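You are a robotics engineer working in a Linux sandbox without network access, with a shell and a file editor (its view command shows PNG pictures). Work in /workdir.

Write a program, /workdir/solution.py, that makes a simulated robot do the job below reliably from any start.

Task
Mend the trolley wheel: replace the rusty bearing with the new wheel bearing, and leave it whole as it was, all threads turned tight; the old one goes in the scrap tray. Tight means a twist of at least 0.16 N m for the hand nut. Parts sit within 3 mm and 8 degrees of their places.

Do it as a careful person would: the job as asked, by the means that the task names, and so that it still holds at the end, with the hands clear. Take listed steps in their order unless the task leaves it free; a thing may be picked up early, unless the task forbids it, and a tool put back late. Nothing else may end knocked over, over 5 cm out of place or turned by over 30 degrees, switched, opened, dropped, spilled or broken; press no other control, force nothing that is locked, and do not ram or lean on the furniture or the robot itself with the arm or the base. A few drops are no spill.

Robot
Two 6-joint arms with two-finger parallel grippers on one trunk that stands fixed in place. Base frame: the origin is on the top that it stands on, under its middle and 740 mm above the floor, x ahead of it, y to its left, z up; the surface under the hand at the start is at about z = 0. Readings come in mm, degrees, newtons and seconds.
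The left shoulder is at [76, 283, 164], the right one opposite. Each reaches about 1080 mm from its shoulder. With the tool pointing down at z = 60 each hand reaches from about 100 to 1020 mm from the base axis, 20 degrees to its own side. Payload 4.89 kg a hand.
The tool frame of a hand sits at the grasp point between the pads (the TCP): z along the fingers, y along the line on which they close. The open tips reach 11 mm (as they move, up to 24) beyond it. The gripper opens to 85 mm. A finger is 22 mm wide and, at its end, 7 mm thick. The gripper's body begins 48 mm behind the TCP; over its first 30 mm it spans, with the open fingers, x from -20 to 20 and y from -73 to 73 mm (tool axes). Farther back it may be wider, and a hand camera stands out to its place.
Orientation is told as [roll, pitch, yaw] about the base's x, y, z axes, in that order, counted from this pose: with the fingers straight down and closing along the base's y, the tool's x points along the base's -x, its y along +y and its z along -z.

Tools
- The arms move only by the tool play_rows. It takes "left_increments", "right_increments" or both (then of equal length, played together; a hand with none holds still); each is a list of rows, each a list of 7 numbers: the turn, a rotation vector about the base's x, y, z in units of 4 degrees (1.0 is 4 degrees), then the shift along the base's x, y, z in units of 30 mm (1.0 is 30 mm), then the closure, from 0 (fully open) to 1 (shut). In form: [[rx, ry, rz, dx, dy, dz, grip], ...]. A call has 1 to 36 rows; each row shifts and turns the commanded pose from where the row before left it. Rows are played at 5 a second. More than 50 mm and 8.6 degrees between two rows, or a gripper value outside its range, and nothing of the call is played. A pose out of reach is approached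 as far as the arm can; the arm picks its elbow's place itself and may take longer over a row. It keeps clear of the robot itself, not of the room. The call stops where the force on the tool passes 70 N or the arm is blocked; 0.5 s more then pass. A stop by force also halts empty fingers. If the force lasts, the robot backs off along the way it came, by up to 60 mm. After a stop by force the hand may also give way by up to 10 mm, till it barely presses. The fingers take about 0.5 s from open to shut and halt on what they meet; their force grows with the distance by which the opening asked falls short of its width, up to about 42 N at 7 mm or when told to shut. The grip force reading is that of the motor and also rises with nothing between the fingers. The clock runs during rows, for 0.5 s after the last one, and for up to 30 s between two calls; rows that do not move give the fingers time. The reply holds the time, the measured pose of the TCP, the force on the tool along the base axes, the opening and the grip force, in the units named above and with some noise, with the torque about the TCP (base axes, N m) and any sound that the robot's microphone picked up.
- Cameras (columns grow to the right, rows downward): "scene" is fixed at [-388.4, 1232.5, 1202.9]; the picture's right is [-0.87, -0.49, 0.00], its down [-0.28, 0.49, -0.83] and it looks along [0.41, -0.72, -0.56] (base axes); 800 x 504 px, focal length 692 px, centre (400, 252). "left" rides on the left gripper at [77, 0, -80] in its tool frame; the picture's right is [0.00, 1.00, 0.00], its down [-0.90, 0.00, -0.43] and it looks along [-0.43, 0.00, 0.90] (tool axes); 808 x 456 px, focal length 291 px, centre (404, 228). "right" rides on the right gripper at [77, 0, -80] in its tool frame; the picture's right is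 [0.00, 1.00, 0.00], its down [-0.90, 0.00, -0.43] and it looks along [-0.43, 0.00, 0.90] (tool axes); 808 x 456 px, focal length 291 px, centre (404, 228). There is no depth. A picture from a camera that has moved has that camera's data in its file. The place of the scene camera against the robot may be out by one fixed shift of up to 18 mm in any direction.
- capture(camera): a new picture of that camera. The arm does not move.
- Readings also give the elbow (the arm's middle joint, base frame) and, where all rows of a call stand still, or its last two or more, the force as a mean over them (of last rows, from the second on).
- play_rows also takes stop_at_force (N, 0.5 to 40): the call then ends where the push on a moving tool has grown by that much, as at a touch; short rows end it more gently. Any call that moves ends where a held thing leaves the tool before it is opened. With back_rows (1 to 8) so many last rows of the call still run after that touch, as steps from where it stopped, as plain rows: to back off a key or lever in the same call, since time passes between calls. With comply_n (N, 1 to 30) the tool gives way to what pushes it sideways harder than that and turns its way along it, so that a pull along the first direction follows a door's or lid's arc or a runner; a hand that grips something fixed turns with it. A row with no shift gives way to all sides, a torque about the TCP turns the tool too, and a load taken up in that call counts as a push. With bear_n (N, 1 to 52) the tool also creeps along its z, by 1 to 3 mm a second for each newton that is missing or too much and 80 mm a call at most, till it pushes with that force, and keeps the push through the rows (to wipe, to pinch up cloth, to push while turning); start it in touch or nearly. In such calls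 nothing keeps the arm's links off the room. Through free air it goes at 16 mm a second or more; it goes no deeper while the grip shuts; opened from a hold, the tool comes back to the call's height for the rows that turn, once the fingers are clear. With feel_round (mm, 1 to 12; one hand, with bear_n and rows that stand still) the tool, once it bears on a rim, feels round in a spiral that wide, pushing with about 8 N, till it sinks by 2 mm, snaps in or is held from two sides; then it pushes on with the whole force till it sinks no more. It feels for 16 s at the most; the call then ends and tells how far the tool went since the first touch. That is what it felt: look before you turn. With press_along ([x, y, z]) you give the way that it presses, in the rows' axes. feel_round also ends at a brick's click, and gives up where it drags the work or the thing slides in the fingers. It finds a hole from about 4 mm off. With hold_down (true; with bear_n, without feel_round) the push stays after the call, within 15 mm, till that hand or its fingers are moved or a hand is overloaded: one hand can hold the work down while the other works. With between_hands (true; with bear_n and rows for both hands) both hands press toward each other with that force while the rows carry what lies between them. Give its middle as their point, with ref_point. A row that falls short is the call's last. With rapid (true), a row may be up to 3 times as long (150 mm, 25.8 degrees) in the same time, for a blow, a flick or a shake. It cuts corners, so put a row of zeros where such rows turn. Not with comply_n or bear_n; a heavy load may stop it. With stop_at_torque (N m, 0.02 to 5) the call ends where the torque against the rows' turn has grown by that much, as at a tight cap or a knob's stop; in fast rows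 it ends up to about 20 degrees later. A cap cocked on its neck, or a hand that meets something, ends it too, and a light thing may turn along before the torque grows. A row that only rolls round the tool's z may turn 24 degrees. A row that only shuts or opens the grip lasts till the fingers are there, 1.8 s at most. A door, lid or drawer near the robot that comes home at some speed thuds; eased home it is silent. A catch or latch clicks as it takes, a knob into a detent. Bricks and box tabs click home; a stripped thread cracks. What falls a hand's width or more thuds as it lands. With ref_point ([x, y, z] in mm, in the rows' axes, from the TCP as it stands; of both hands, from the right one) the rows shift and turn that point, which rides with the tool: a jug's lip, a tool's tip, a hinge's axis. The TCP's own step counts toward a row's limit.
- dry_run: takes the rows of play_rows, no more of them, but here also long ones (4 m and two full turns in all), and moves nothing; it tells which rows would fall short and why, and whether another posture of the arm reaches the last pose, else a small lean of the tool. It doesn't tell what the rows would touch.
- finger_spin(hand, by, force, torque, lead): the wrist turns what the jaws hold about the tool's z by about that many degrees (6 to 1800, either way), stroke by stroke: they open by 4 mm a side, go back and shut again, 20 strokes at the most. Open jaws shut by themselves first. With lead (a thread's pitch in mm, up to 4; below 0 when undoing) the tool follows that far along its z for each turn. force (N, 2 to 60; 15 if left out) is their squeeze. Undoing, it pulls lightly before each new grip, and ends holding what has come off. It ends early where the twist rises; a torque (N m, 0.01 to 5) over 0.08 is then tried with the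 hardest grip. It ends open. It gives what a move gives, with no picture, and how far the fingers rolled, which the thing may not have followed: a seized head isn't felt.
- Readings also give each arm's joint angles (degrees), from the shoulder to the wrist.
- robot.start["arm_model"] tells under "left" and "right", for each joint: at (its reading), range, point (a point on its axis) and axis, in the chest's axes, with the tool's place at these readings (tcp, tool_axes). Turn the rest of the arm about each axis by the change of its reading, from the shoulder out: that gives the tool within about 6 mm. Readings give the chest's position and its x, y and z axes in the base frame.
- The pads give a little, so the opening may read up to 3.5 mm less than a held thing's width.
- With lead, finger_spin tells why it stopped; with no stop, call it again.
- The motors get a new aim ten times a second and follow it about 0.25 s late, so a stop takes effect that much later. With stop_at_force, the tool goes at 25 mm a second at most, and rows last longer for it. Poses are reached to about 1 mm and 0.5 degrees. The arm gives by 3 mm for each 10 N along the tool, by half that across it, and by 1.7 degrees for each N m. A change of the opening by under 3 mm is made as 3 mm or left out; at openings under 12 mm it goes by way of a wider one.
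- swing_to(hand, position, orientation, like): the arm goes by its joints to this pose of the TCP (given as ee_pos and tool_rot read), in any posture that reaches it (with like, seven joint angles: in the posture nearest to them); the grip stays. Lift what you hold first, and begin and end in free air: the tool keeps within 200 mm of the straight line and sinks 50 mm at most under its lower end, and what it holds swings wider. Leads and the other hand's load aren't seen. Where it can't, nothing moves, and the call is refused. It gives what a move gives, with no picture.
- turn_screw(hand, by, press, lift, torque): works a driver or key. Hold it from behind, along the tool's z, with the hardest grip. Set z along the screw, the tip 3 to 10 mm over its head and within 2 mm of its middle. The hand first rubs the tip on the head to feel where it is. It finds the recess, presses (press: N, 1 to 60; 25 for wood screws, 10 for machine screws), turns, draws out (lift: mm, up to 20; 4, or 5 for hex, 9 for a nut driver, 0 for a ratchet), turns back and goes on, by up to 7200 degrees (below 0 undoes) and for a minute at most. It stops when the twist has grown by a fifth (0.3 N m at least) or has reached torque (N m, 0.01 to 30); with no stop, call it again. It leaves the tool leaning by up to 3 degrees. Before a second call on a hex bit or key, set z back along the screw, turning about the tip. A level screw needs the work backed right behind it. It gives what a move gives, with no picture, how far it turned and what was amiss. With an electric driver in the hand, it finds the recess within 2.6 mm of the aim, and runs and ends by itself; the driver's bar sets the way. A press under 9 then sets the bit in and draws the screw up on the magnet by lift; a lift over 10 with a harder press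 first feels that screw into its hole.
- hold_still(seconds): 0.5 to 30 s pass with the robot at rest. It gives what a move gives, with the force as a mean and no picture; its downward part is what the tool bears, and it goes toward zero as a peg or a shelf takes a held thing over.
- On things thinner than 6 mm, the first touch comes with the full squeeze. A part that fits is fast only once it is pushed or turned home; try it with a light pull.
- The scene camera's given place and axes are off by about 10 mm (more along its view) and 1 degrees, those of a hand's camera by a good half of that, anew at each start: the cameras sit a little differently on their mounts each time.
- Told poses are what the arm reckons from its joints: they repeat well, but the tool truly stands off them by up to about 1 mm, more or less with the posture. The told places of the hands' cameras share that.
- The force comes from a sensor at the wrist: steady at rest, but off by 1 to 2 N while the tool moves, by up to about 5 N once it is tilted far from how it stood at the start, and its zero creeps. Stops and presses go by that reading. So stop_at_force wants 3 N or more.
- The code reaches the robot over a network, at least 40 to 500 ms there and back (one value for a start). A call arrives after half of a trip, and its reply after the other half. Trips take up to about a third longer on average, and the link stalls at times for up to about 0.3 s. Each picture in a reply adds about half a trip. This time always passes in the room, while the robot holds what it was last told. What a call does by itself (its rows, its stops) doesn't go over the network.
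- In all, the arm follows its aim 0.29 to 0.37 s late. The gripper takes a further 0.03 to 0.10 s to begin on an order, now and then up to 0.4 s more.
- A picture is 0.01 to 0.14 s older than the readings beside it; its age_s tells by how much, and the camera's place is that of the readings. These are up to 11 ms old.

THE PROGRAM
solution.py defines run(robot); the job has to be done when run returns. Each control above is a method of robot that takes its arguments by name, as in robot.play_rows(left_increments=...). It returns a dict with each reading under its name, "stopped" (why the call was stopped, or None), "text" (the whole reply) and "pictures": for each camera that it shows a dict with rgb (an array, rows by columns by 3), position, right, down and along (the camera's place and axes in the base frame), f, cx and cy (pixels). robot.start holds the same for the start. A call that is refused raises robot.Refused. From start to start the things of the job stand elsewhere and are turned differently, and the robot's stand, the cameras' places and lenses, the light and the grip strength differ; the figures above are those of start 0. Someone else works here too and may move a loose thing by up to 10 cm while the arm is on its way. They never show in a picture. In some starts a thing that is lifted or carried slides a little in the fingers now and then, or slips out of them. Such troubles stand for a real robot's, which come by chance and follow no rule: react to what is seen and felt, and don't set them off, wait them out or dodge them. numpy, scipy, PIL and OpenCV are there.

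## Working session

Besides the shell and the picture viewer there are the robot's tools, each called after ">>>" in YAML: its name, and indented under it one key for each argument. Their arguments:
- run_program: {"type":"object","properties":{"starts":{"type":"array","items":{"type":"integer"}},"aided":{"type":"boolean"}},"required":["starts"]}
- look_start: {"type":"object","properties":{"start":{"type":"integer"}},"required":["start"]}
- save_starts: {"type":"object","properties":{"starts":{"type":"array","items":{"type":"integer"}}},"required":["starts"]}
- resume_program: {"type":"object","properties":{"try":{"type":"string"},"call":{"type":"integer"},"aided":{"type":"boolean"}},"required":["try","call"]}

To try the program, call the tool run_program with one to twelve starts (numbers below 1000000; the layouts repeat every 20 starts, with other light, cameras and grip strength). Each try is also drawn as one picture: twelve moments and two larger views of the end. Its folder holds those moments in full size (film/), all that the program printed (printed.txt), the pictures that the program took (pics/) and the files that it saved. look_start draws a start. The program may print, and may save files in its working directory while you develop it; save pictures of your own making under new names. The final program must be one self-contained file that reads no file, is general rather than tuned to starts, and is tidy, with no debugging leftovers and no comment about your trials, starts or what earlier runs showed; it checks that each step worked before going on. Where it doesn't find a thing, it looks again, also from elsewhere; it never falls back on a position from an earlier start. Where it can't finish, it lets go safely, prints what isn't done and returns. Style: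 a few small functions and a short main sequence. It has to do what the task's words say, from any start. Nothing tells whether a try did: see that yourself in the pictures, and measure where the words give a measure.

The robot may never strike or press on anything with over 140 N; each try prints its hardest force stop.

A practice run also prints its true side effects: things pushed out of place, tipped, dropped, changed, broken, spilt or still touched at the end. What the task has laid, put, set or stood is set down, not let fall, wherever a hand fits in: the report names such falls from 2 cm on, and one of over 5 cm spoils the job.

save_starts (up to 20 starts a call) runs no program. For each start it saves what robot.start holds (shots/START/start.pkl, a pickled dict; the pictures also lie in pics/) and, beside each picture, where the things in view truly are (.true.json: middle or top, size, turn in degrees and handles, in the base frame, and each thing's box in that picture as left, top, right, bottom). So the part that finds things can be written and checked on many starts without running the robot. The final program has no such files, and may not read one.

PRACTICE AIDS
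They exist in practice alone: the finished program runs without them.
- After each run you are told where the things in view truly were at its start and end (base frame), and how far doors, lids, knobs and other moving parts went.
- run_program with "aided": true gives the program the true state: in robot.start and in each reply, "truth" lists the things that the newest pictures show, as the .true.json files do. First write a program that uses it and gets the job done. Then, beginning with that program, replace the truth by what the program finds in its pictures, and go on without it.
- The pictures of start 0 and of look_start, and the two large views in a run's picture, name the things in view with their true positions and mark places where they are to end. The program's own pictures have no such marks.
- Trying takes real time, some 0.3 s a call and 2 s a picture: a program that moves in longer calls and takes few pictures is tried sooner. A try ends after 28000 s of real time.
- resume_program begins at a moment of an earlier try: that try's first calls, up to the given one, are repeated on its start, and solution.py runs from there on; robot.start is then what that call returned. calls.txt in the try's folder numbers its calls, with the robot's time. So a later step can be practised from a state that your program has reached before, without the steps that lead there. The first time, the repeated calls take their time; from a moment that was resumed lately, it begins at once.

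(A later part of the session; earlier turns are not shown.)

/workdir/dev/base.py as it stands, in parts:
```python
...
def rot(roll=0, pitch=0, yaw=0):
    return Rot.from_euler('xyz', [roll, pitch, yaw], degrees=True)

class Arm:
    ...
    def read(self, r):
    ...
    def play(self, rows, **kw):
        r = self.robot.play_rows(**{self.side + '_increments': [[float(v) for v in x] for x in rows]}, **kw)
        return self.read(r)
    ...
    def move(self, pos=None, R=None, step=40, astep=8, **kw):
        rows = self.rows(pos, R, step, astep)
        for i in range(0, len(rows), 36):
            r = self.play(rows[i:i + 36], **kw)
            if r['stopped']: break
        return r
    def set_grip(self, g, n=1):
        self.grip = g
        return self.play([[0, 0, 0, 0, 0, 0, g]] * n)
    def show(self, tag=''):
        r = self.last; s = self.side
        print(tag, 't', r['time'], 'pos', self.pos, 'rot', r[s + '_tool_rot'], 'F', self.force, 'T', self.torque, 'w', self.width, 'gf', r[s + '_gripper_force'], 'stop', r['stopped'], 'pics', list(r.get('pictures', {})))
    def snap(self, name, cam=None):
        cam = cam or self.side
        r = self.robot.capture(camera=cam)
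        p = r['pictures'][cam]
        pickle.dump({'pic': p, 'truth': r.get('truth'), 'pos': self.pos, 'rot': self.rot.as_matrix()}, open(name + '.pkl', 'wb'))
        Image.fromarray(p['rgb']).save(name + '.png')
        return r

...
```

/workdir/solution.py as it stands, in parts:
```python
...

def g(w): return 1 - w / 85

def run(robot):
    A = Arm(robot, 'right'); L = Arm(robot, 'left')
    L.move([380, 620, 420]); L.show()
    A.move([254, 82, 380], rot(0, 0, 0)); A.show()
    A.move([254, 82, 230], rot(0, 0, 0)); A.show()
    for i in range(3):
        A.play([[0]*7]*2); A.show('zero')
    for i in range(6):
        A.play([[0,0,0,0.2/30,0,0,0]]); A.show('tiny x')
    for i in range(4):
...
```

>>> run_program:
  starts: [0]
  aided: true

```text
start 0: the program ran to its end; ended at 68 s after 46 calls; force stops 0; side effects: none; picture: runs/003_start0/film.png
truly, at the start (base frame, mm): wheel bearing middle [109.0, 22.0, 10.0], turned 177.0 degrees; thread guard middle [254.0, 82.0, 113.0], turned -90.0 degrees; spoked wheel middle [254.0, 82.0, 72.0], turned -90.0 degrees; hand nut middle [254.0, 82.0, 135.0], turned -90.0 degrees; hub cap middle [254.0, 82.0, 156.0], turned -90.0 degrees; light switch rocker middle [636.0, 600.0, 453.0], turned to 7.0 degrees (shut -7.0, open 7.0); leaflet middle [497.0, 33.0, 133.0], turned -87.0 degrees
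truly, at the end (base frame, mm): wheel bearing middle [109.0, 22.0, 10.0], turned 177.0 degrees; wheel bearing middle [254.0, 82.0, 98.0], turned -90.0 degrees; thread guard middle [254.0, 82.0, 113.0], turned -90.0 degrees; spoked wheel middle [254.0, 82.0, 72.0], turned -90.0 degrees; axle collar middle [254.0, 82.0, 123.0], turned -90.0 degrees; hand nut middle [254.0, 82.0, 135.0], turned -90.0 degrees; scrap tray top [282.0, -180.0, 4.0], turned 27.0 degrees; leaflet middle [497.0, 33.0, 133.0], turned -87.0 degrees; scrap tray middle [282.0, -180.0, 15.0], turned 27.0 degrees; light switch rocker middle [636.0, 600.0, 453.0], turned to 7.0 degrees (shut -7.0, open 7.0)
truly, parts that move: light switch rocker turns from -7 (shut) to 7 (open) degrees: 7 at the start, 7 to 7 on the way, 7 at the end
.0, 312.9, 569.1]
right_ee_pos: [254.1, 233.9, 227.2]
right_tool_rot: [-0.1, 0.3, 0.0]
right_ft_force: [0.1, 0.2, -0.5]
right_torque: [-0.03, 0.02, 0.0]
right_gripper_width: 27.9
right_gripper_force: 41.1
right_joint angles: [62.1, 25.9, 0.0, 75.4, 101.0, 89.8, 62.0]
right_elbow: [140.9, -253.0, 545.9]
right hand out of reach, approached as far as the arm can: row 1 (row 1: the arm would meet the other arm; short by 35.0 mm and 0.0 degrees)
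right joints allow a turn about the tool's z of: [0.0, -230.0]
chest position: [0.2, -0.0, 164.1]
chest axes: [[1.0, 0.0, 0.0], [0.0, 1.0, 0.0], [0.0, 0.0, 1.0]]
 t 55.7 pos [254.1 233.9 227.2] rot [-0.1, 0.3, 0.0] F [ 0.2  0.  -0.4] T [0.01 0.03 0.01] w 44.9 gf 0.1 stop None pics []
 t 56.9 pos [254.1 233.9 227.2] rot [-0.1, 0.4, 0.0] F [ 0.4 -0.5  0. ] T [0.08 0.06 0.  ] w 44.9 gf 0.0 stop None pics []
 t 60.3 pos [253.9  82.3 190.4] rot [0.1, 0.3, 0.0] F [-0.1  0.2 -0.4] T [-0.03 -0.02  0.01] w 84.7 gf 0.1 stop None pics []
[{'name': 'wheel bearing', 'centre': [109.0, 22.0, 10.0], 'size': [38.0, 38.0, 19.0], 'yaw': 177.0, 'tilt': 0, 'foot_top_z': [0.0, 19.0]}, {'name': 'thread guard', 'centre': [254.0, 82.0, 113.0], 'size': [56.0, 56.0, 11.0], 'yaw': -90.0, 'tilt': 0, 'foot_top_z': [107.0, 118.0]}, {'name': 'spoked wheel', 'centre': [254.0, 82.0, 72.0], 'size': [125.0, 125.0, 54.0], 'yaw': -90.0, 'tilt': 0, 'foot_top_z': [45.0, 99.0]}, {'name': 'hand nut', 'centre': [254.0, 82.0, 135.0], 'size': [40.0, 40.0, 15.0], 'yaw': -90.0, 'tilt': 0, 'foot_top_z': [128.0, 143.0]}, {'name': 'hub cap', 'centre': [254.0, 239.0, 10.0], 'size': [28.0, 28.0, 20.0], 'yaw': -90.0, 'tilt': 0, 'foot_top_z': [0.0, 20.0]}, {'name': 'scrap tray', 'top': [282.0, -180.0, 4.0], 'size': [120.0, 90.0], 'yaw': 27.0}, {'name': 'light switch rocker', 'centre': [636.0, 600.0, 453.0], 'handles': [[636.0, 600.0, 433.0]], 'moves': 'turns', 'axis': [0.0, -1.0, 0.0], 'pivot': [637.0, 600.0, 453.0], 'now': 7.0, 'shut_open': [-7.0, 7.0]}, {'name': 'leaflet', 'centre': [497.0, 33.0, 133.0], 'size': [420.0, 193.0, 265.0], 'yaw': -87.0, 'tilt': 0, 'foot_top_z': [0.0, 265.0]}, {'name': 'scrap tray', 'centre': [282.0, -180.0, 15.0], 'size': [130.0, 100.0, 30.0], 'yaw': 27.0, 'tilt': 0, 'foot_top_z': [0.0, 30.0]}]
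 t 64.5 pos [253.8 -19.3 189.8] rot [-0.2, 0.1, 90.1] F [ 0.   0.6 -0.3] T [-0.07  0.    0.  ] w 84.7 gf 0.0 stop None pics []
 t 66.8 pos [254.3  19.6 160.3] rot [0.0, -39.9, 90.0] F [ 0.7  0.5 -0.9] T [0.04 0.05 0.02] w 84.7 gf 0.2 stop None pics []
```

```bash
cd /workdir; cat $(ls -d runs/* | tail -1)/printed.txt | cut -c1-900
```

```text
 t 2.7 pos [379.3 619.6 420.4] rot [-0.1, -0.1, 0.0] F [ 0.5  0.2 -0.4] T [-0.02  0.08 -0.01] w 85.1 gf 0.1 stop None pics []
 t 5.8 pos [253.8  82.1 379.5] rot [-0.1, -0.2, 0.0] F [ 0.2 -0.1  0.2] T [0.03 0.03 0.  ] w 85.1 gf 0.0 stop None pics []
 t 7.6 pos [254.3  81.8 229.9] rot [0.0, 0.0, 0.0] F [-0.5 -0.6 -0.3] T [ 0.09 -0.08  0.01] w 85.1 gf 0.2 stop None pics []
zero t 9.1 pos [253.9  81.4 229.8] rot [0.1, -0.1, 0.0] F [ 0.  -0.1  0. ] T [ 0.01 -0.01  0.01] w 85.1 gf 0.0 stop None pics []
zero t 10.6 pos [253.9  81.4 229.8] rot [0.1, -0.1, 0.0] F [-0.2 -0.4  0.2] T [ 0.06 -0.05  0.  ] w 85.1 gf 0.0 stop None pics []
zero t 12.1 pos [253.9  81.4 229.8] rot [0.1, -0.1, 0.0] F [ 0.3 -0.5  0. ] T [0.07 0.03 0.01] w 85.1 gf 0.1 stop None pics []
tiny x t 13.4 pos [253.9  81.4 229.8] rot [0.1, -0.1, 0.0] F [-0.2 -0.2 -0.4] T [ 0.03 -0.04  0.01] w 85.1 gf 0.1 stop None pics []
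tiny x t 14.7 pos [254.8  81.9 229.7] rot [0.1, -0.1, 0.0] F [-0.1 -0.4  0. ] T [ 0.05 -0.03  0.01] w 85.1 gf 0.0 stop None pics []
tiny x t 15.9 pos [254.8  81.9 229.8] rot [0.1, -0.1, 0.0] F [-0.4 -0.3  0.2] T [ 0.03 -0.07  0.01] w 85.1 gf 0.2 stop None pics []
tiny x t 17.2 pos [254.8  81.9 229.8] rot [0.1, -0.1, 0.0] F [-0.1 -0.6  0. ] T [ 0.08 -0.04  0.  ] w 85.1 gf 0.0 stop None pics []
tiny x t 18.5 pos [254.8  81.9 229.8] rot [0.1, -0.1, 0.0] F [-0.1 -0.2 -0.3] T [ 0.03 -0.03  0.01] w 85.1 gf 0.0 stop None pics []
tiny x t 19.8 pos [254.8  81.9 229.8] rot [0.1, -0.1, 0.0] F [-0.1 -0.3 -0.3] T [ 0.03 -0.03  0.01] w 85.1 gf 0.0 stop None pics []
corr t 21.0 pos [254.8  81.9 229.7] rot [-0.2, 0.4, 0.0] F [-0.4 -0.4  0.3] T [ 0.07 -0.07  0.01] w 85.1 gf 0.1 stop None pics []
corr t 22.3 pos [254.   81.6 230.9] rot [0.1, -0.1, 0.0] F [ 0.1 -0.1  0. ] T [0.03 0.   0.  ] w 85.1 gf 0.1 stop None pics []
corr t 23.6 pos [253.3  82.4 229.7] rot [0.1, -0.1, 0.0] F [-0.2  0.  -0.2] T [ 0.   -0.04  0.  ] w 85.1 gf 0.0 stop None pics []
corr t 24.8 pos [254.8  82.3 229.7] rot [0.1, -0.1, 0.0] F [-0.2  0.1  0. ] T [-0.01 -0.05  0.01] w 85.1 gf 0.0 stop None pics []
w70 t 26.3 pos [254.9  82.3 229.6] rot [0.1, -0.1, 0.0] F [-0.2 -0.3  0. ] T [ 0.05 -0.04  0.01] w 70.0 gf 0.1 stop None pics []
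w60 t 27.8 pos [254.9  82.3 229.6] rot [0.1, -0.1, 0.0] F [ 0.  -0.1  0.1] T [ 0.02 -0.02  0.  ] w 60.1 gf 0.0 stop None pics []
w45 t 29.2 pos [254.8  82.3 229.6] rot [0.1, -0.1, 0.0] F [-0.1 -0.1 -0.3] T [ 0.02 -0.03  0.01] w 45.1 gf 0.0 stop None pics []
 t 30.7 pos [253.8  81.8 172.4] rot [-0.2, 0.4, 0.0] F [ 0.5 -0.3  0.6] T [0.06 0.06 0.  ] w 45.1 gf 0.1 stop None pics []
closed t 33.8 pos [254.   81.7 172.6] rot [-0.1, 0.3, 0.0] F [ 0.  -0.2  0.4] T [ 0.03 -0.02  0.  ] w 27.9 gf 40.8 stop None pics []
pull t 35.9 pos [254.   81.7 172.6] rot [-0.1, 0.3, 0.0] F [ 0.2  0.1 -2.2] T [ 0.05 -0.05 -0.01] w 27.9 gf 41.2 stop None pics []
pull t 37.1 pos [254.   82.2 175.9] rot [-0.1, 0.3, 0.0] F [ 0.7 -0.2 -0.6] T [0.03 0.09 0.  ] w 27.9 gf 41.2 stop None pics []
pull t 38.4 pos [254.   82.1 176.4] rot [-0.2, 0.3, 0.0] F [ 0.5  0.  -0.6] T [0.   0.06 0.  ] w 27.9 gf 41.0 stop None pics []
pull t 39.7 pos [254.1  81.9 178.4] rot [-0.2, 0.3, 0.0] F [ 0.   0.3 -0.1] T [-0.03 -0.01 -0.01] w 27.9 gf 40.8 stop None pics []
pull t 41.0 pos [253.9  81.8 179.9] rot [-0.2, 0.3, 0.0] F [-0.3  0.3 -0.7] T [-0.03 -0.06 -0.01] w 27.9 gf 41.6 stop None pics []
pull t 42.2 pos [253.9  81.9 181.1] rot [-0.2, 0.3, 0.0] F [-0.4  0.3 -0.9] T [-0.04 -0.07  0.  ] w 27.9 gf 41.4 stop None pics []
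pull t 43.5 pos [253.8  81.8 183. ] rot [-0.2, 0.3, 0.0] F [ 0.2  0.1 -1.2] T [-0.01  0.03 -0.01] w 27.9 gf 40.8 stop None pics []
pull t 44.8 pos [254.   82.  184.5] rot [-0.1, 0.3, 0.0] F [ 0.1  0.2 -0.8] T [-0.01  0.01 -0.01] w 27.9 gf 41.0 stop None pics []
pull t 46.1 pos [253.8  82.1 185.4] rot [-0.1, 0.3, 0.0] F [ 0.2  0.3 -1. ] T [-0.03  0.02 -0.01] w 27.9 gf 41.2 stop None pics []
pull t 47.4 pos [253.9  81.9 187.5] rot [-0.1, 0.3, 0.0] F [ 0.2 -0.1 -0.7] T [ 0.02  0.02 -0.01] w 27.9 gf 40.9 stop None pics []
 t 48.8 pos [253.6  82.  229.8] rot [-0.2, 0.4, 0.0] F [0.3 0.  0.2] T [ 0.    0.05 -0.01] w 27.9 gf 41.5 stop None pics []
 t 51.5 pos [253.9 233.8 230. ] rot [-0.2, 0.4, 0.0] F [ 0.1 -0.2  0. ] T [0.05 0.   0.  ] w 27.9 gf 41.2 stop None pics []
 t 52.7 pos [254.2 234.  227.3] rot [-0.1, 0.3, 0.0] F [ 0.3 -0.1 -0.3] T [0.02 0.04 0.01] w 27.9 gf 40.4 stop None pics []
 t 54.0 pos [254.1 233.9 227.2] rot [-0.1, 0.3, 0.0] F [ 0.1  0.2 -0.5] T [-0.03  0.02  0.  ] w 27.9 gf 41.1 stop None pics []
time: 54.0
left_ee_pos: [379.5, 619.6, 420.4]
left_tool_rot: [0.0, 0.0, 0.0]
left_ft_force: [0.7, 0.2, -0.6]
left_torque: [-0.02, 0.1, -0.02]
left_gripper_width: 85.1
left_gripper_force: 0.2
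left_joint angles: [-52.8, -17.6, 0.0, 93.9, 76.2, 90.0, -52.8]
left_elbow: [-12.0, 312.9, 569.1]
right_ee_pos: [254.1, 233.9, 227.2]
right_tool_rot: [-0.1, 0.3, 0.0]
right_ft_force: [0.1, 0.2, -0.5]
right_torque: [-0.03, 0.02, 0.0]
right_gripper_width: 27.9
right_gripper_force: 41.1
right_joint angles: [62.1, 25.9, 0.0, 75.4, 101.0, 89.8, 62.0]
right_elbow: [140.9, -253.0, 545.9]
right hand out of reach, approached as far as the arm can: row 1 (row 1: the arm would meet the other arm; short by 35.0 mm and 0.0 degrees)
right joints allow a turn about the tool's z of: [0.0, -230.0]
chest position: [0.2, -0.0, 164.1]
chest axes: [[1.0, 0.0, 0.0], [0.0, 1.0, 0.0], [0.0, 0.0, 1.0]]
 t 55.7 pos [254.1 233.9 227.2] rot [-0.1, 0.3, 0.0] F [ 0.2  0.  -0.4] T [0.01 0.03 0.01] w 44.9 gf 0.1 stop None pics []
 t 56.9 pos [254.1 233.9 227.2] rot [-0.1, 0.4, 0.0] F [ 0.4 -0.5  0. ] T [0.08 0.06 0.  ] w 44.9 gf 0.0 stop None pics []
 t 60.3 pos [253.9  82.3 190.4] rot [0.1, 0.3, 0.0] F [-0.1  0.2 -0.4] T [-0.03 -0.02  0.01] w 84.7 gf 0.1 stop None pics []
[{'name': 'wheel bearing', 'centre': [109.0, 22.0, 10.0], 'size': [38.0, 38.0, 19.0], 'yaw': 177.0, 'tilt': 0, 'foot_top_z': [0.0, 19.0]}, {'name': 'thread guard', 'centre': [254.0, 82.0, 113.0], 'size': [56.0, 56.0, 11.0], 'yaw': -90.0, 'tilt': 0, 'foot_top_z': [107.0, 118.0]}, {'name': 'spoked wheel', 'centre': [254.0, 82.0, 72.0], 'size': [125.0, 125.0, 54.0], 'yaw': -90.0, 'tilt': 0, 'foot_top_z': [45.0, 99.0]}, {'name': 'hand nut', 'centre': [254.0, 82.0, 135.0], 'size': [40.0, 40.0, 15.0], 'yaw': -90.0, 'tilt': 0, 'foot_top_z': [128.0, 143.0]}, {'name': 'hub cap', 'centre': [254.0, 239.0, 10.0], 'size': [28.0, 28.0, 20.0], 'yaw': -90.0, 'tilt': 0, 'foot_top_z': [0.0, 20.0]}, {'name': 'scrap tray', 'top': [282.0, -180.0, 4.0], 'size':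 [120.0, 90.0], 'yaw': 27.0}, {'name': 'light switch rocker', 'centre': [636.0, 600.0, 453.0], 'handles': [[636.0, 600.0, 433.0]], 'moves': 'turns', 'a
 t 64.5 pos [253.8 -19.3 189.8] rot [-0.2, 0.1, 90.1] F [ 0.   0.6 -0.3] T [-0.07  0.    0.  ] w 84.7 gf 0.0 stop None pics []
 t 66.8 pos [254.3  19.6 160.3] rot [0.0, -39.9, 90.0] F [ 0.7  0.5 -0.9] T [0.04 0.05 0.02] w 84.7 gf 0.2 stop None pics []
```

```bash
cd /workdir; cat > dev/sheet.py <<'EOF'
import sys
from PIL import Image, ImageDraw
import numpy as np
# usage: sheet.py out crop(x0,y0,x1,y1 | full) scale cols files...
out, crop, scale, cols, *files = sys.argv[1:]
scale = float(scale); cols = int(cols)
ims = []
for f in files:
    im = Image.open(f).convert('RGB')
    if crop != 'full':
        im = im.crop(tuple(int(v) for v in crop.split(',')))
    im = im.resize((int(im.width * scale), int(im.height * scale)), Image.LANCZOS)
    a = (np.asarray(im) / 255.0) ** 0.7
    im = Image.fromarray((a * 255).astype(np.uint8))
    ImageDraw.Draw(im).text((2, 2), '/'.join(f.split('/')[-3:]), fill=(255, 255, 0))
    ims.append(im)
w = max(i.width for i in ims); h = max(i.height for i in ims)
S = Image.new('RGB', (w * cols, h * ((len(ims) + cols - 1) // cols)))
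for k, im in enumerate(ims): S.paste(im, ((k % cols) * w, (k // cols) * h))
S.save(out)
EOF
cd runs/003_start0; python3 ../../dev/sheet.py /tmp/a.png 274,130,534,400 2.2 3 cap0.png cap1.png cap2.png nut0.png side.png
```

```text
(no output)
```

View /tmp/a.png

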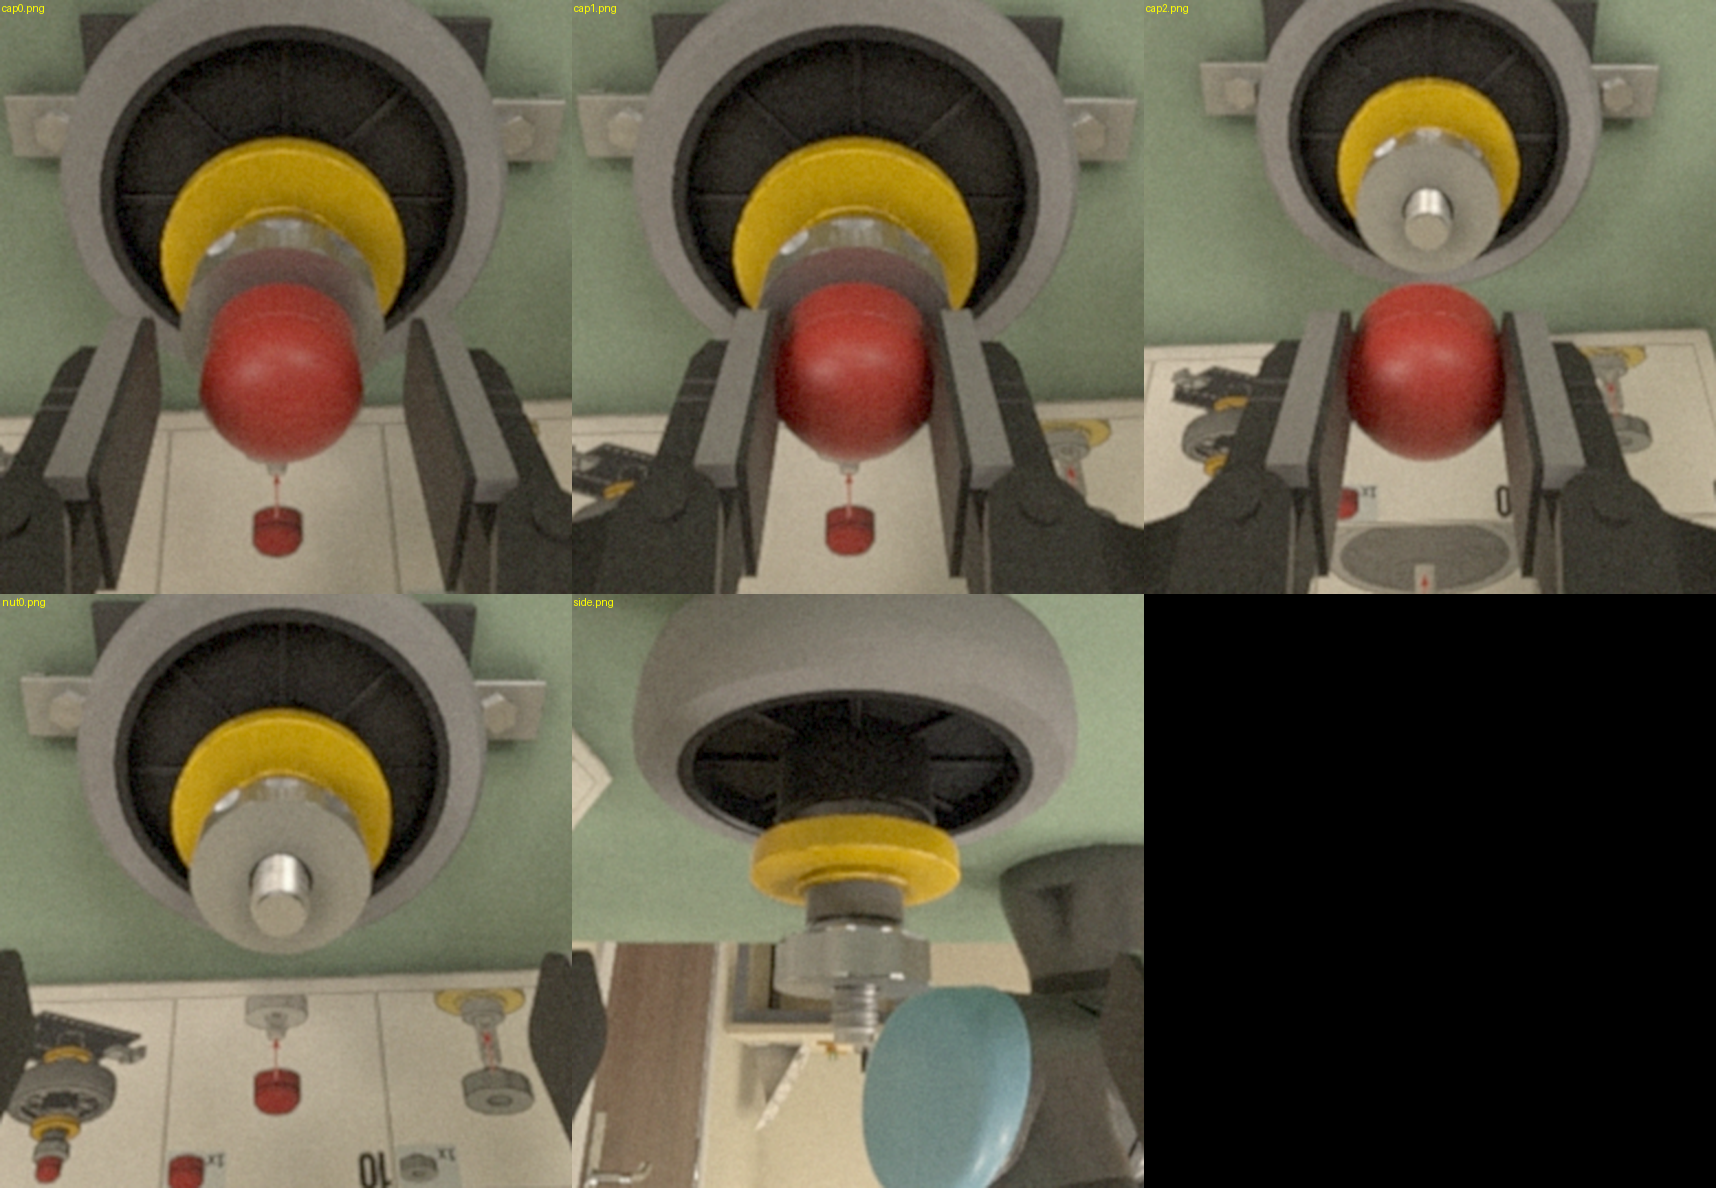

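```bash
cd /workdir; python3 - <<'EOF'
s=open('dev/base.py').read()
s=s.replace("""            if r['stopped']: break
        return r""","""            if r['stopped']: break
        if 'out of reach' in r['text']:
            print([l for l in r['text'].splitlines() if 'reach' in l]); raise SystemError('reach')
        return r""")
s+='''
def g(w): return 1 - w / 85
def tr(r, *names):
    for o in r['truth']:
        if not names or any(n in o['name'] for n in names):
            if 'centre' in o and 'tilt' in o and o['name'] != 'leaflet': print('    ', o['name'], o['centre'], o['size'], 'yaw', o['yaw'], 'tilt', o['tilt'], o['foot_top_z'])
def extra(r):
    skip = ('time', 'left_', 'right_', 'chest', 'right joints allow', 'left joints allow')
    for l in r['text'].splitlines():
        if not l.startswith(skip): print('   >>', l)
'''
open('dev/base.py','w').write(s)
EOF
cat dev/base.py > solution.py; cat >> solution.py <<'EOF'

def run(robot):
    A = Arm(robot, 'right'); L = Arm(robot, 'left')
    L.move([330, 480, 620]); L.show(); print(L.last['left_elbow'], L.last['left_joint angles'])
    A.move([254, 82, 380], rot(0, 0, 0)); A.show()
    A.grip = g(45)
    A.move([254, 82, 172], rot(0, 0, 0)); A.show()
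    A.set_grip(g(20), 1); A.show('closed')
    A.move([254, 82, 190], step=4); A.show()
    A.move([254, 82, 230]); A.show()
    for y in (200, 250, 300, 350):
      for x in (200, 280):
        print(x, y, robot.dry_run(right_increments=[[0,0,0,(x-254)/30,(y-82)/30,0,1],[0,0,0,0,0,-200/30,1]])['text'][-300:])
    A.move([140, 120, 230]); A.show()
    A.move([140, 120, 36]); A.show()
    r = A.move([140, 120, 20], stop_at_force=4); A.show(); extra(r)
    A.set_grip(g(45), 1); A.show()
    A.move([140, 120, 230]); A.show()
    A.grip = g(55)
    A.move([254, 82, 230]); A.show()
    A.move([254, 82, 153]); A.show()
    tr(A.snap('nut0'), 'nut')
    for i in range(3):
        r = A.read(robot.finger_spin(hand='right', by=-360, force=30, lead=-2)); A.show('spin'); extra(r); print(r.keys())
        tr(A.snap('nut%d' % (i+1)), 'nut')
EOF
```

```text
(no output)
```

>>> run_program:
  starts: [0]
  aided: true

```text
start 0: the program ran to its end; ended at 139 s after 28 calls; force stops 0; side effects: none; picture: runs/004_start0/film.png
truly, at the start (base frame, mm): wheel bearing middle [109.0, 22.0, 10.0], turned 177.0 degrees; thread guard middle [254.0, 82.0, 113.0], turned -90.0 degrees; spoked wheel middle [254.0, 82.0, 72.0], turned -90.0 degrees; hand nut middle [254.0, 82.0, 135.0], turned -90.0 degrees; hub cap middle [254.0, 82.0, 156.0], turned -90.0 degrees; light switch rocker middle [636.0, 600.0, 453.0], turned to 7.0 degrees (shut -7.0, open 7.0); leaflet middle [497.0, 33.0, 133.0], turned -87.0 degrees
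truly, at the end (base frame, mm): wheel bearing middle [109.0, 22.0, 10.0], turned 177.0 degrees; thread guard middle [254.0, 82.0, 113.0], turned -90.0 degrees; spoked wheel middle [254.0, 82.0, 72.0], turned -90.0 degrees; axle collar middle [254.0, 82.0, 123.0], turned -90.0 degrees; hand nut middle [254.0, 82.0, 140.0], turned -91.0 degrees; hub cap middle [139.0, 121.0, 10.0], turned -90.0 degrees; scrap tray top [282.0, -180.0, 4.0], turned 27.0 degrees; leaflet middle [497.0, 33.0, 133.0], turned -87.0 degrees; scrap tray middle [282.0, -180.0, 15.0], turned 27.0 degrees; light switch rocker middle [636.0, 600.0, 453.0], turned to 7.0 degrees (shut -7.0, open 7.0)
truly, parts that move: light switch rocker turns from -7 (shut) to 7 (open) degrees: 7 at the start, 7 to 7 on the way, 7 at the end
ne pics []
 t 28.1 pos [254.4  82.4 230.5] rot [0.0, 0.4, 0.0] F [ 0.1 -0.4  0. ] T [0.05 0.   0.  ] w 54.8 gf 0.0 stop None pics []
 t 29.6 pos [253.7  82.  153.4] rot [-0.1, 0.3, 0.0] F [ 0.   0.1 -0.3] T [ 0.   -0.01  0.01] w 54.8 gf 0.1 stop None pics []
     hand nut [254.0, 82.0, 135.0] [40.0, 40.0, 15.0] yaw -90.0 tilt 0 [128.0, 143.0]
spin t 65.5 pos [254.4  82.2 155.4] rot [0.4, -0.3, 179.6] F [ 0.2 -0.2 -0.5] T [ 0.04  0.03 -0.01] w 60.1 gf 0.1 stop None pics []
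   >> fingers rolled: -360.0
   >> strokes: 4
dict_keys(['stopped', 'text', 'time', 'left_ee_pos', 'left_tool_rot', 'left_ft_force', 'left_mean force', 'left_torque', 'left_gripper_width', 'left_gripper_force', 'left_joint angles', 'left_elbow', 'right_ee_pos', 'right_tool_rot', 'right_ft_force', 'right_mean force', 'right_torque', 'right_gripper_width', 'right_gripper_force', 'right_joint angles', 'right_elbow', 'chest position', 'chest axes', 'fingers rolled', 'strokes', 'truth', 'pictures'])
     hand nut [254.0, 82.0, 137.0] [40.0, 40.0, 15.0] yaw -90.0 tilt 0 [129.0, 144.0]
spin t 101.6 pos [254.9  81.9 157.8] rot [0.3, 0.0, 179.0] F [ 0.1  0.  -0.6] T [-0.01  0.01  0.  ] w 60.1 gf 0.1 stop None pics []
   >> fingers rolled: -360.0
   >> strokes: 3
dict_keys(['stopped', 'text', 'time', 'left_ee_pos', 'left_tool_rot', 'left_ft_force', 'left_mean force', 'left_torque', 'left_gripper_width', 'left_gripper_force', 'left_joint angles', 'left_elbow', 'right_ee_pos', 'right_tool_rot', 'right_ft_force', 'right_mean force', 'right_torque', 'right_gripper_width', 'right_gripper_force', 'right_joint angles', 'right_elbow', 'chest position', 'chest axes', 'fingers rolled', 'strokes', 'truth', 'pictures'])
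     hand nut [254.0, 82.0, 139.0] [40.0, 40.0, 15.0] yaw -90.0 tilt 0 [131.0, 146.0]
spin t 137.8 pos [254.5  81.9 159.9] rot [-0.3, 0.2, 178.5] F [-0.4  0.2 -0.1] T [-0.01 -0.06  0.  ] w 60.1 gf 0.0 stop None pics []
   >> fingers rolled: -360.0
   >> strokes: 3
dict_keys(['stopped', 'text', 'time', 'left_ee_pos', 'left_tool_rot', 'left_ft_force', 'left_mean force', 'left_torque', 'left_gripper_width', 'left_gripper_force', 'left_joint angles', 'left_elbow', 'right_ee_pos', 'right_tool_rot', 'right_ft_force', 'right_mean force', 'right_torque', 'right_gripper_width', 'right_gripper_force', 'right_joint angles', 'right_elbow', 'chest position', 'chest axes', 'fingers rolled', 'strokes', 'truth', 'pictures'])
     hand nut [254.0, 82.0, 140.0] [40.0, 40.0, 15.0] yaw -91.0 tilt 0 [133.0, 148.0]
```

```bash
cd /workdir; cat $(ls -d runs/* | tail -1)/printed.txt | cut -c1-400 | head -40
```

```text
 t 2.7 pos [330.2 479.3 620.1] rot [0.0, -0.2, 0.0] F [ 0.2  0.1 -0.4] T [-0.02  0.04 -0.02] w 85.1 gf 0.1 stop None pics []
[-27.0, 334.1, 571.0] [-41.5, -16.7, 0.0, 58.9, 42.3, 89.8, -41.5]
 t 5.8 pos [254.2  82.1 379.7] rot [-0.1, -0.2, 0.0] F [ 0.2  0.2 -0.2] T [0.   0.02 0.  ] w 85.1 gf 0.1 stop None pics []
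 t 8.0 pos [255.1  81.6 172. ] rot [0.0, 0.0, 0.0] F [0.  0.4 0.5] T [-0.04 -0.02  0.01] w 45.1 gf 0.1 stop None pics []
closed t 10.4 pos [255.2  81.8 172.2] rot [0.4, -0.1, 0.1] F [3.2 1.4 0.1] T [ 0.19 -0.2   0.04] w 27.9 gf 40.9 stop None pics []
 t 12.5 pos [253.3  81.6 190. ] rot [0.0, 0.3, 0.0] F [ 0.   0.5 -0.7] T [-0.07 -0.01 -0.02] w 27.9 gf 41.2 stop None pics []
 t 13.9 pos [253.8  82.1 230. ] rot [-0.1, 0.3, 0.0] F [ 0.2  0.2 -0.5] T [-0.03  0.02  0.  ] w 27.9 gf 40.7 stop None pics []
200 200 right hand would fall short: row 2 (row 2: the arm would meet the other arm; short by 198.0 mm and 0.0 degrees; no clear posture reaches the last pose from here; it does with the tool turned by [0.0, 15.0, 0.0] degrees about the base axes)
280 200 every row is in reach
200 250 right hand would fall short: row 1, 2 (row 1: the arm would meet the other arm; short by 39.0 mm and 0.0 degrees; no clear posture reaches the last pose from here; it does with the tool turned by [21.0, 21.0, 0.0] degrees about the base axes)
280 250 right hand would fall short: row 2 (row 2: the arm would meet the other arm; short by 150.0 mm and 0.0 degrees; no clear posture reaches the last pose from here; it does with the tool turned by [0.0, 15.0, 0.0] degrees about the base axes)
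200 300 right hand would fall short: row 1, 2 (row 1: the arm would meet the other arm; short by 83.0 mm and 0.0 degrees; no clear posture reaches the last pose from here)
280 300 right hand would fall short: row 2 (row 2: the arm would meet the other arm; short by 164.0 mm and 0.0 degrees; no clear posture reaches the last pose from here; it does with the tool turned by [0.0, 30.0, 0.0] degrees about the base axes)
200 350 right hand would fall short: row 1, 2 (row 1: the arm would meet the other arm; short by 131.0 mm and 0.0 degrees; no clear posture reaches the last pose from here)
280 350 right hand would fall short: row 2 (row 2: the arm would meet the other arm; short by 151.0 mm and 0.0 degrees; no clear posture reaches the last pose from here; it does with the tool turned by [0.0, 30.0, 0.0] degrees about the base axes)
 t 18.7 pos [140.5 120.2 229.7] rot [0.0, 0.3, 0.0] F [ 0.3 -0.2 -0.7] T [0.05 0.03 0.  ] w 27.9 gf 40.8 stop None pics []
 t 20.8 pos [139.7 119.4  36.8] rot [0.0, 0.3, 0.0] F [0.7 0.  0.1] T [0.   0.09 0.01] w 27.9 gf 41.4 stop None pics []
 t 22.6 pos [140.4 120.8  26.4] rot [0.0, 0.3, 0.0] F [-0.1  0.   1. ] T [ 0.08 -0.06  0.01] w 27.9 gf 41.0 stop stopped in row 1 (right hand): the force on the tool changed by as much as was asked; the commanded pose now lies on the row's line, as far along as the tool got pics []
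   >> stopped in row 1 (right hand): the force on the tool changed by as much as was asked; the commanded pose now lies on the row's line, as far along as the tool got
 t 24.0 pos [140.3 120.7  26.4] rot [0.0, 0.3, 0.0] F [-0.5 -0.2 -0.1] T [ 0.04 -0.08  0.01] w 44.9 gf 0.1 stop None pics []
 t 26.3 pos [138.9 119.6 229.3] rot [0.0, 0.3, 0.0] F [ 0.  -0.1 -0.8] T [ 0.01 -0.02 -0.01] w 44.9 gf 0.1 stop None pics []
 t 28.1 pos [254.4  82.4 230.5] rot [0.0, 0.4, 0.0] F [ 0.1 -0.4  0. ] T [0.05 0.   0.  ] w 54.8 gf 0.0 stop None pics []
 t 29.6 pos [253.7  82.  153.4] rot [-0.1, 0.3, 0.0] F [ 0.   0.1 -0.3] T [ 0.   -0.01  0.01] w 54.8 gf 0.1 stop None pics []
     hand nut [254.0, 82.0, 135.0] [40.0, 40.0, 15.0] yaw -90.0 tilt 0 [128.0, 143.0]
spin t 65.5 pos [254.4  82.2 155.4] rot [0.4, -0.3, 179.6] F [ 0.2 -0.2 -0.5] T [ 0.04  0.03 -0.01] w 60.1 gf 0.1 stop None pics []
   >> fingers rolled: -360.0
   >> strokes: 4
dict_keys(['stopped', 'text', 'time', 'left_ee_pos', 'left_tool_rot', 'left_ft_force', 'left_mean force', 'left_torque', 'left_gripper_width', 'left_gripper_force', 'left_joint angles', 'left_elbow', 'right_ee_pos', 'right_tool_rot', 'right_ft_force', 'right_mean force', 'right_torque', 'right_gripper_width', 'right_gripper_force', 'right_joint angles', 'right_elbow', 'chest position', 'chest axes
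     hand nut [254.0, 82.0, 137.0] [40.0, 40.0, 15.0] yaw -90.0 tilt 0 [129.0, 144.0]
spin t 101.6 pos [254.9  81.9 157.8] rot [0.3, 0.0, 179.0] F [ 0.1  0.  -0.6] T [-0.01  0.01  0.  ] w 60.1 gf 0.1 stop None pics []
   >> fingers rolled: -360.0
   >> strokes: 3
dict_keys(['stopped', 'text', 'time', 'left_ee_pos', 'left_tool_rot', 'left_ft_force', 'left_mean force', 'left_torque', 'left_gripper_width', 'left_gripper_force', 'left_joint angles', 'left_elbow', 'right_ee_pos', 'right_tool_rot', 'right_ft_force', 'right_mean force', 'right_torque', 'right_gripper_width', 'right_gripper_force', 'right_joint angles', 'right_elbow', 'chest position', 'chest axes
     hand nut [254.0, 82.0, 139.0] [40.0, 40.0, 15.0] yaw -90.0 tilt 0 [131.0, 146.0]
spin t 137.8 pos [254.5  81.9 159.9] rot [-0.3, 0.2, 178.5] F [-0.4  0.2 -0.1] T [-0.01 -0.06  0.  ] w 60.1 gf 0.0 stop None pics []
   >> fingers rolled: -360.0
   >> strokes: 3
dict_keys(['stopped', 'text', 'time', 'left_ee_pos', 'left_tool_rot', 'left_ft_force', 'left_mean force', 'left_torque', 'left_gripper_width', 'left_gripper_force', 'left_joint angles', 'left_elbow', 'right_ee_pos', 'right_tool_rot', 'right_ft_force', 'right_mean force', 'right_torque', 'right_gripper_width', 'right_gripper_force', 'right_joint angles', 'right_elbow', 'chest position', 'chest axes
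     hand nut [254.0, 82.0, 140.0] [40.0, 40.0, 15.0] yaw -91.0 tilt 0 [133.0, 148.0]
```

```bash
cd /workdir; cat dev/base.py > solution.py; cat >> solution.py <<'EOF'

def run(robot):
    A = Arm(robot, 'right')
    q7 = lambda: A.last['right_joint angles'][6]
    A.grip = g(52)
    def roll(deg, dz=0.0):
        n = int(np.ceil(abs(deg) / 23.5))
        return [[0, 0, deg / n / 4, 0, 0, dz / n / 30, A.grip]] * n
    z = 153 + 5.25
    A.move([254, 82, z]); A.show(); print(q7())
    for i in range(20):
        A.grip = g(52)
        r = A.play([[0,0,0,0,0,0,A.grip]] + roll(q7() - 168)); extra(r)
        A.show('back')
        A.grip = g(30)
        r = A.play([[0,0,0,0,0,0,A.grip]] + roll(336, 1.75 * 336 / 360)); extra(r); A.show('turned'); print(q7())
        r = A.play([[0,0,0,0,0,2.5/30,A.grip]]); A.show('pull'); extra(r)
        if A.force[2] > -3: break
        r = A.play([[0,0,0,0,0,-2.5/30,A.grip]])
        if i % 3 == 0: tr(A.snap('nut%d' % i), 'nut')
    tr(A.snap('nutfree'), 'nut')
EOF
tail -3 runs/004_start0/calls.txt
```

```text
26 102.0 s capture
27 137.8 s finger_spin
28 138.2 s capture
```

>>> resume_program:
  try: "004_start0"
  call: 27
  aided: true

```text
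start 0: the program ran to its end; ended at 186 s after 18 calls; force stops 0; side effects: axle nut is still touched; picture: runs/005_start0/film.png
truly, at the start (base frame, mm): wheel bearing middle [109.0, 22.0, 10.0], turned 177.0 degrees; thread guard middle [254.0, 82.0, 113.0], turned -90.0 degrees; spoked wheel middle [254.0, 82.0, 72.0], turned -90.0 degrees; hand nut middle [254.0, 82.0, 135.0], turned -90.0 degrees; hub cap middle [254.0, 82.0, 156.0], turned -90.0 degrees; light switch rocker middle [636.0, 600.0, 453.0], turned to 7.0 degrees (shut -7.0, open 7.0); leaflet middle [497.0, 33.0, 133.0], turned -87.0 degrees
truly, at the end (base frame, mm): wheel bearing middle [109.0, 22.0, 10.0], turned 177.0 degrees; thread guard middle [254.0, 82.0, 113.0], turned -90.0 degrees; spoked wheel middle [254.0, 82.0, 72.0], turned -90.0 degrees; axle collar middle [254.0, 82.0, 123.0], turned -90.0 degrees; hand nut middle [254.0, 82.0, 149.0], turned 175.0 degrees; hub cap middle [139.0, 121.0, 10.0], turned -90.0 degrees; scrap tray top [282.0, -180.0, 4.0], turned 27.0 degrees; leaflet middle [497.0, 33.0, 133.0], turned -87.0 degrees; scrap tray middle [282.0, -180.0, 15.0], turned 27.0 degrees; light switch rocker middle [636.0, 600.0, 453.0], turned to 7.0 degrees (shut -7.0, open 7.0)
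truly, parts that move: light switch rocker turns from -7 (shut) to 7 (open) degrees: 7 at the start, 7 to 7 on the way, 7 at the end
 t 139.8 pos [254.3  82.1 158.3] rot [-0.4, 0.2, 178.5] F [ 0.2  0.1 -0.2] T [0.01 0.02 0.  ] w 51.9 gf 0.1 stop None pics []
-124.0
back t 143.8 pos [254.3  82.1 158.6] rot [-0.3, 0.2, -113.6] F [0.1 0.1 0.1] T [-0.01  0.01  0.01] w 51.9 gf 0.1 stop None pics []
turned t 148.3 pos [254.8  82.  160.6] rot [-0.2, 0.5, -138.0] F [ 4.2 -1.5  2.2] T [-0.03  0.02 -0.04] w 39.6 gf 36.9 stop None pics []
-167.6
pull t 149.5 pos [254.8  82.  160.6] rot [-0.2, 0.5, -137.8] F [ 5.2  0.6 -5. ] T [ 0.07  0.08 -0.03] w 39.6 gf 36.7 stop None pics []
     hand nut [254.0, 82.0, 142.0] [40.0, 40.0, 15.0] yaw -115.0 tilt 0 [135.0, 150.0]
back t 156.1 pos [253.9  82.  159.7] rot [-0.5, 0.1, -113.4] F [ 0.7 -0.1 -0.5] T [0.02 0.1  0.  ] w 51.9 gf 0.1 stop None pics []
turned t 160.6 pos [254.4  81.5 161.3] rot [-0.3, 0.1, -137.5] F [ 2.2 -3.7  0.3] T [ 0.07  0.   -0.04] w 40.0 gf 39.1 stop None pics []
-168.2
pull t 161.8 pos [254.4  81.5 161.3] rot [-0.4, 0.1, -137.2] F [ 3.5 -2.6 -4.6] T [ 0.14  0.05 -0.03] w 40.0 gf 38.6 stop None pics []
back t 167.6 pos [253.6  82.4 160.9] rot [-0.4, 0.1, -114.1] F [0.3 0.2 0.3] T [-0.02  0.02  0.  ] w 51.9 gf 0.0 stop None pics []
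turned t 172.2 pos [254.5  81.9 163.1] rot [-0.2, 0.1, -137.9] F [ 2.2 -3.7  0.4] T [ 0.03  0.02 -0.05] w 39.6 gf 37.0 stop None pics []
-167.8
pull t 173.4 pos [254.5  81.9 163.1] rot [-0.3, 0.1, -137.8] F [ 3.6 -2.6 -4.5] T [ 0.07  0.07 -0.05] w 39.6 gf 37.4 stop None pics []
back t 179.7 pos [254.1  82.4 162.7] rot [-0.4, 0.1, -114.0] F [ 0.1 -0.2 -0.3] T [ 0.02 -0.01  0.01] w 51.9 gf 0.0 stop None pics []
turned t 184.3 pos [254.5  82.2 163.8] rot [-0.4, 0.2, -137.8] F [ 0.4  0.1 -1.1] T [-0.01  0.03  0.01] w 38.7 gf 34.2 stop None pics []
-167.9
pull t 185.6 pos [254.4  82.3 166.2] rot [-0.4, 0.2, -137.9] F [ 0.3 -0.2 -1. ] T [0.04 0.03 0.  ] w 38.7 gf 34.6 stop None pics []
     hand nut [254.0, 82.0, 149.0] [40.0, 40.0, 15.0] yaw 175.0 tilt 0 [141.0, 157.0]
```

```bash
cd /workdir; cat $(ls -d runs/* | tail -1)/printed.txt | cut -c1-200 | head -90
```

```text
 t 139.8 pos [254.3  82.1 158.3] rot [-0.4, 0.2, 178.5] F [ 0.2  0.1 -0.2] T [0.01 0.02 0.  ] w 51.9 gf 0.1 stop None pics []
-124.0
back t 143.8 pos [254.3  82.1 158.6] rot [-0.3, 0.2, -113.6] F [0.1 0.1 0.1] T [-0.01  0.01  0.01] w 51.9 gf 0.1 stop None pics []
turned t 148.3 pos [254.8  82.  160.6] rot [-0.2, 0.5, -138.0] F [ 4.2 -1.5  2.2] T [-0.03  0.02 -0.04] w 39.6 gf 36.9 stop None pics []
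-167.6
pull t 149.5 pos [254.8  82.  160.6] rot [-0.2, 0.5, -137.8] F [ 5.2  0.6 -5. ] T [ 0.07  0.08 -0.03] w 39.6 gf 36.7 stop None pics []
     hand nut [254.0, 82.0, 142.0] [40.0, 40.0, 15.0] yaw -115.0 tilt 0 [135.0, 150.0]
back t 156.1 pos [253.9  82.  159.7] rot [-0.5, 0.1, -113.4] F [ 0.7 -0.1 -0.5] T [0.02 0.1  0.  ] w 51.9 gf 0.1 stop None pics []
turned t 160.6 pos [254.4  81.5 161.3] rot [-0.3, 0.1, -137.5] F [ 2.2 -3.7  0.3] T [ 0.07  0.   -0.04] w 40.0 gf 39.1 stop None pics []
-168.2
pull t 161.8 pos [254.4  81.5 161.3] rot [-0.4, 0.1, -137.2] F [ 3.5 -2.6 -4.6] T [ 0.14  0.05 -0.03] w 40.0 gf 38.6 stop None pics []
back t 167.6 pos [253.6  82.4 160.9] rot [-0.4, 0.1, -114.1] F [0.3 0.2 0.3] T [-0.02  0.02  0.  ] w 51.9 gf 0.0 stop None pics []
turned t 172.2 pos [254.5  81.9 163.1] rot [-0.2, 0.1, -137.9] F [ 2.2 -3.7  0.4] T [ 0.03  0.02 -0.05] w 39.6 gf 37.0 stop None pics []
-167.8
pull t 173.4 pos [254.5  81.9 163.1] rot [-0.3, 0.1, -137.8] F [ 3.6 -2.6 -4.5] T [ 0.07  0.07 -0.05] w 39.6 gf 37.4 stop None pics []
back t 179.7 pos [254.1  82.4 162.7] rot [-0.4, 0.1, -114.0] F [ 0.1 -0.2 -0.3] T [ 0.02 -0.01  0.01] w 51.9 gf 0.0 stop None pics []
turned t 184.3 pos [254.5  82.2 163.8] rot [-0.4, 0.2, -137.8] F [ 0.4  0.1 -1.1] T [-0.01  0.03  0.01] w 38.7 gf 34.2 stop None pics []
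-167.9
pull t 185.6 pos [254.4  82.3 166.2] rot [-0.4, 0.2, -137.9] F [ 0.3 -0.2 -1. ] T [0.04 0.03 0.  ] w 38.7 gf 34.6 stop None pics []
     hand nut [254.0, 82.0, 149.0] [40.0, 40.0, 15.0] yaw 175.0 tilt 0 [141.0, 157.0]
```

```bash
cd /workdir; cat >> dev/base.py <<'EOF'
def ext(w): return 11 + np.sqrt(57.5**2 - (37 - (85 - w) / 2)**2) - 44
EOF
cat dev/base.py > solution.py; cat >> solution.py <<'EOF'

def run(robot):
    A = Arm(robot, 'right')
    A.grip = g(30)
    def park(xy, z, w, name):
        A.move([*xy, 230]); A.move([*xy, z + 8])
        r = A.move([*xy, z - 6], stop_at_force=3); A.show('down ' + name)
        A.set_grip(g(w + 14)); A.move([*xy, z + 40]); tr(A.snap('parked_' + name), name)
        A.move([*xy, 230])
    A.move([254, 82, 200], step=6); A.show(); tr(A.snap('nut_lift'), 'nut')
    A.move([254, 82, 230]); A.move(None, rot(0, 0, 100), astep=23); A.move(None, rot(0, 0, 0), astep=23); A.show(); print(A.last['right_joint angles'])
    A.snap('nut_held')
    park((180, -40), 24.5, 40, 'nut')
    for name, w, tip, foot, xy in (('collar', 26, 119.5, 118, (130, -90)), ('guard', 56, 108.5, 107, (340, -40)), ('wheel', 40, 91, 45, (300, -350))):
        A.grip = g(w + 14)
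        A.move([254, 82, 230], rot(0, 0, 0)); A.move([254, 82, 190]); tr(A.snap('before_' + name))
        z = tip + ext(w)
        A.move([254, 82, z + 8]); A.move([254, 82, z], stop_at_force=4); A.show('at ' + name)
        A.set_grip(g(w - 10)); A.show('closed'); A.snap('grip_' + name)
        A.move([254, 82, z + 6], step=2); A.show('lift')
        A.move([254, 82, z + 30], step=6); A.show('lift')
        A.move([254, 82, z + 175 - foot], step=8); A.show('lift'); tr(A.snap('held_' + name))
        A.move([254, 82, max(230, z + 185 - foot)])
        if name == 'wheel': A.move([*xy, 255])
        park(xy, z - foot, w, name)
    A.grip = 0
    A.move([254, 82, 230]); A.move([254, 82, 180]); tr(A.snap('bare'))
    A.move([254, -20, 190], rot(0, 0, 90)); A.show()
    A.move([254, 20, 120], rot(0, -35, 90)); A.show(); A.snap('side')
EOF
tail -3 runs/005_start0/calls.txt
```

```text
43 184.3 s play_rows
44 185.6 s play_rows
45 186.0 s capture
```

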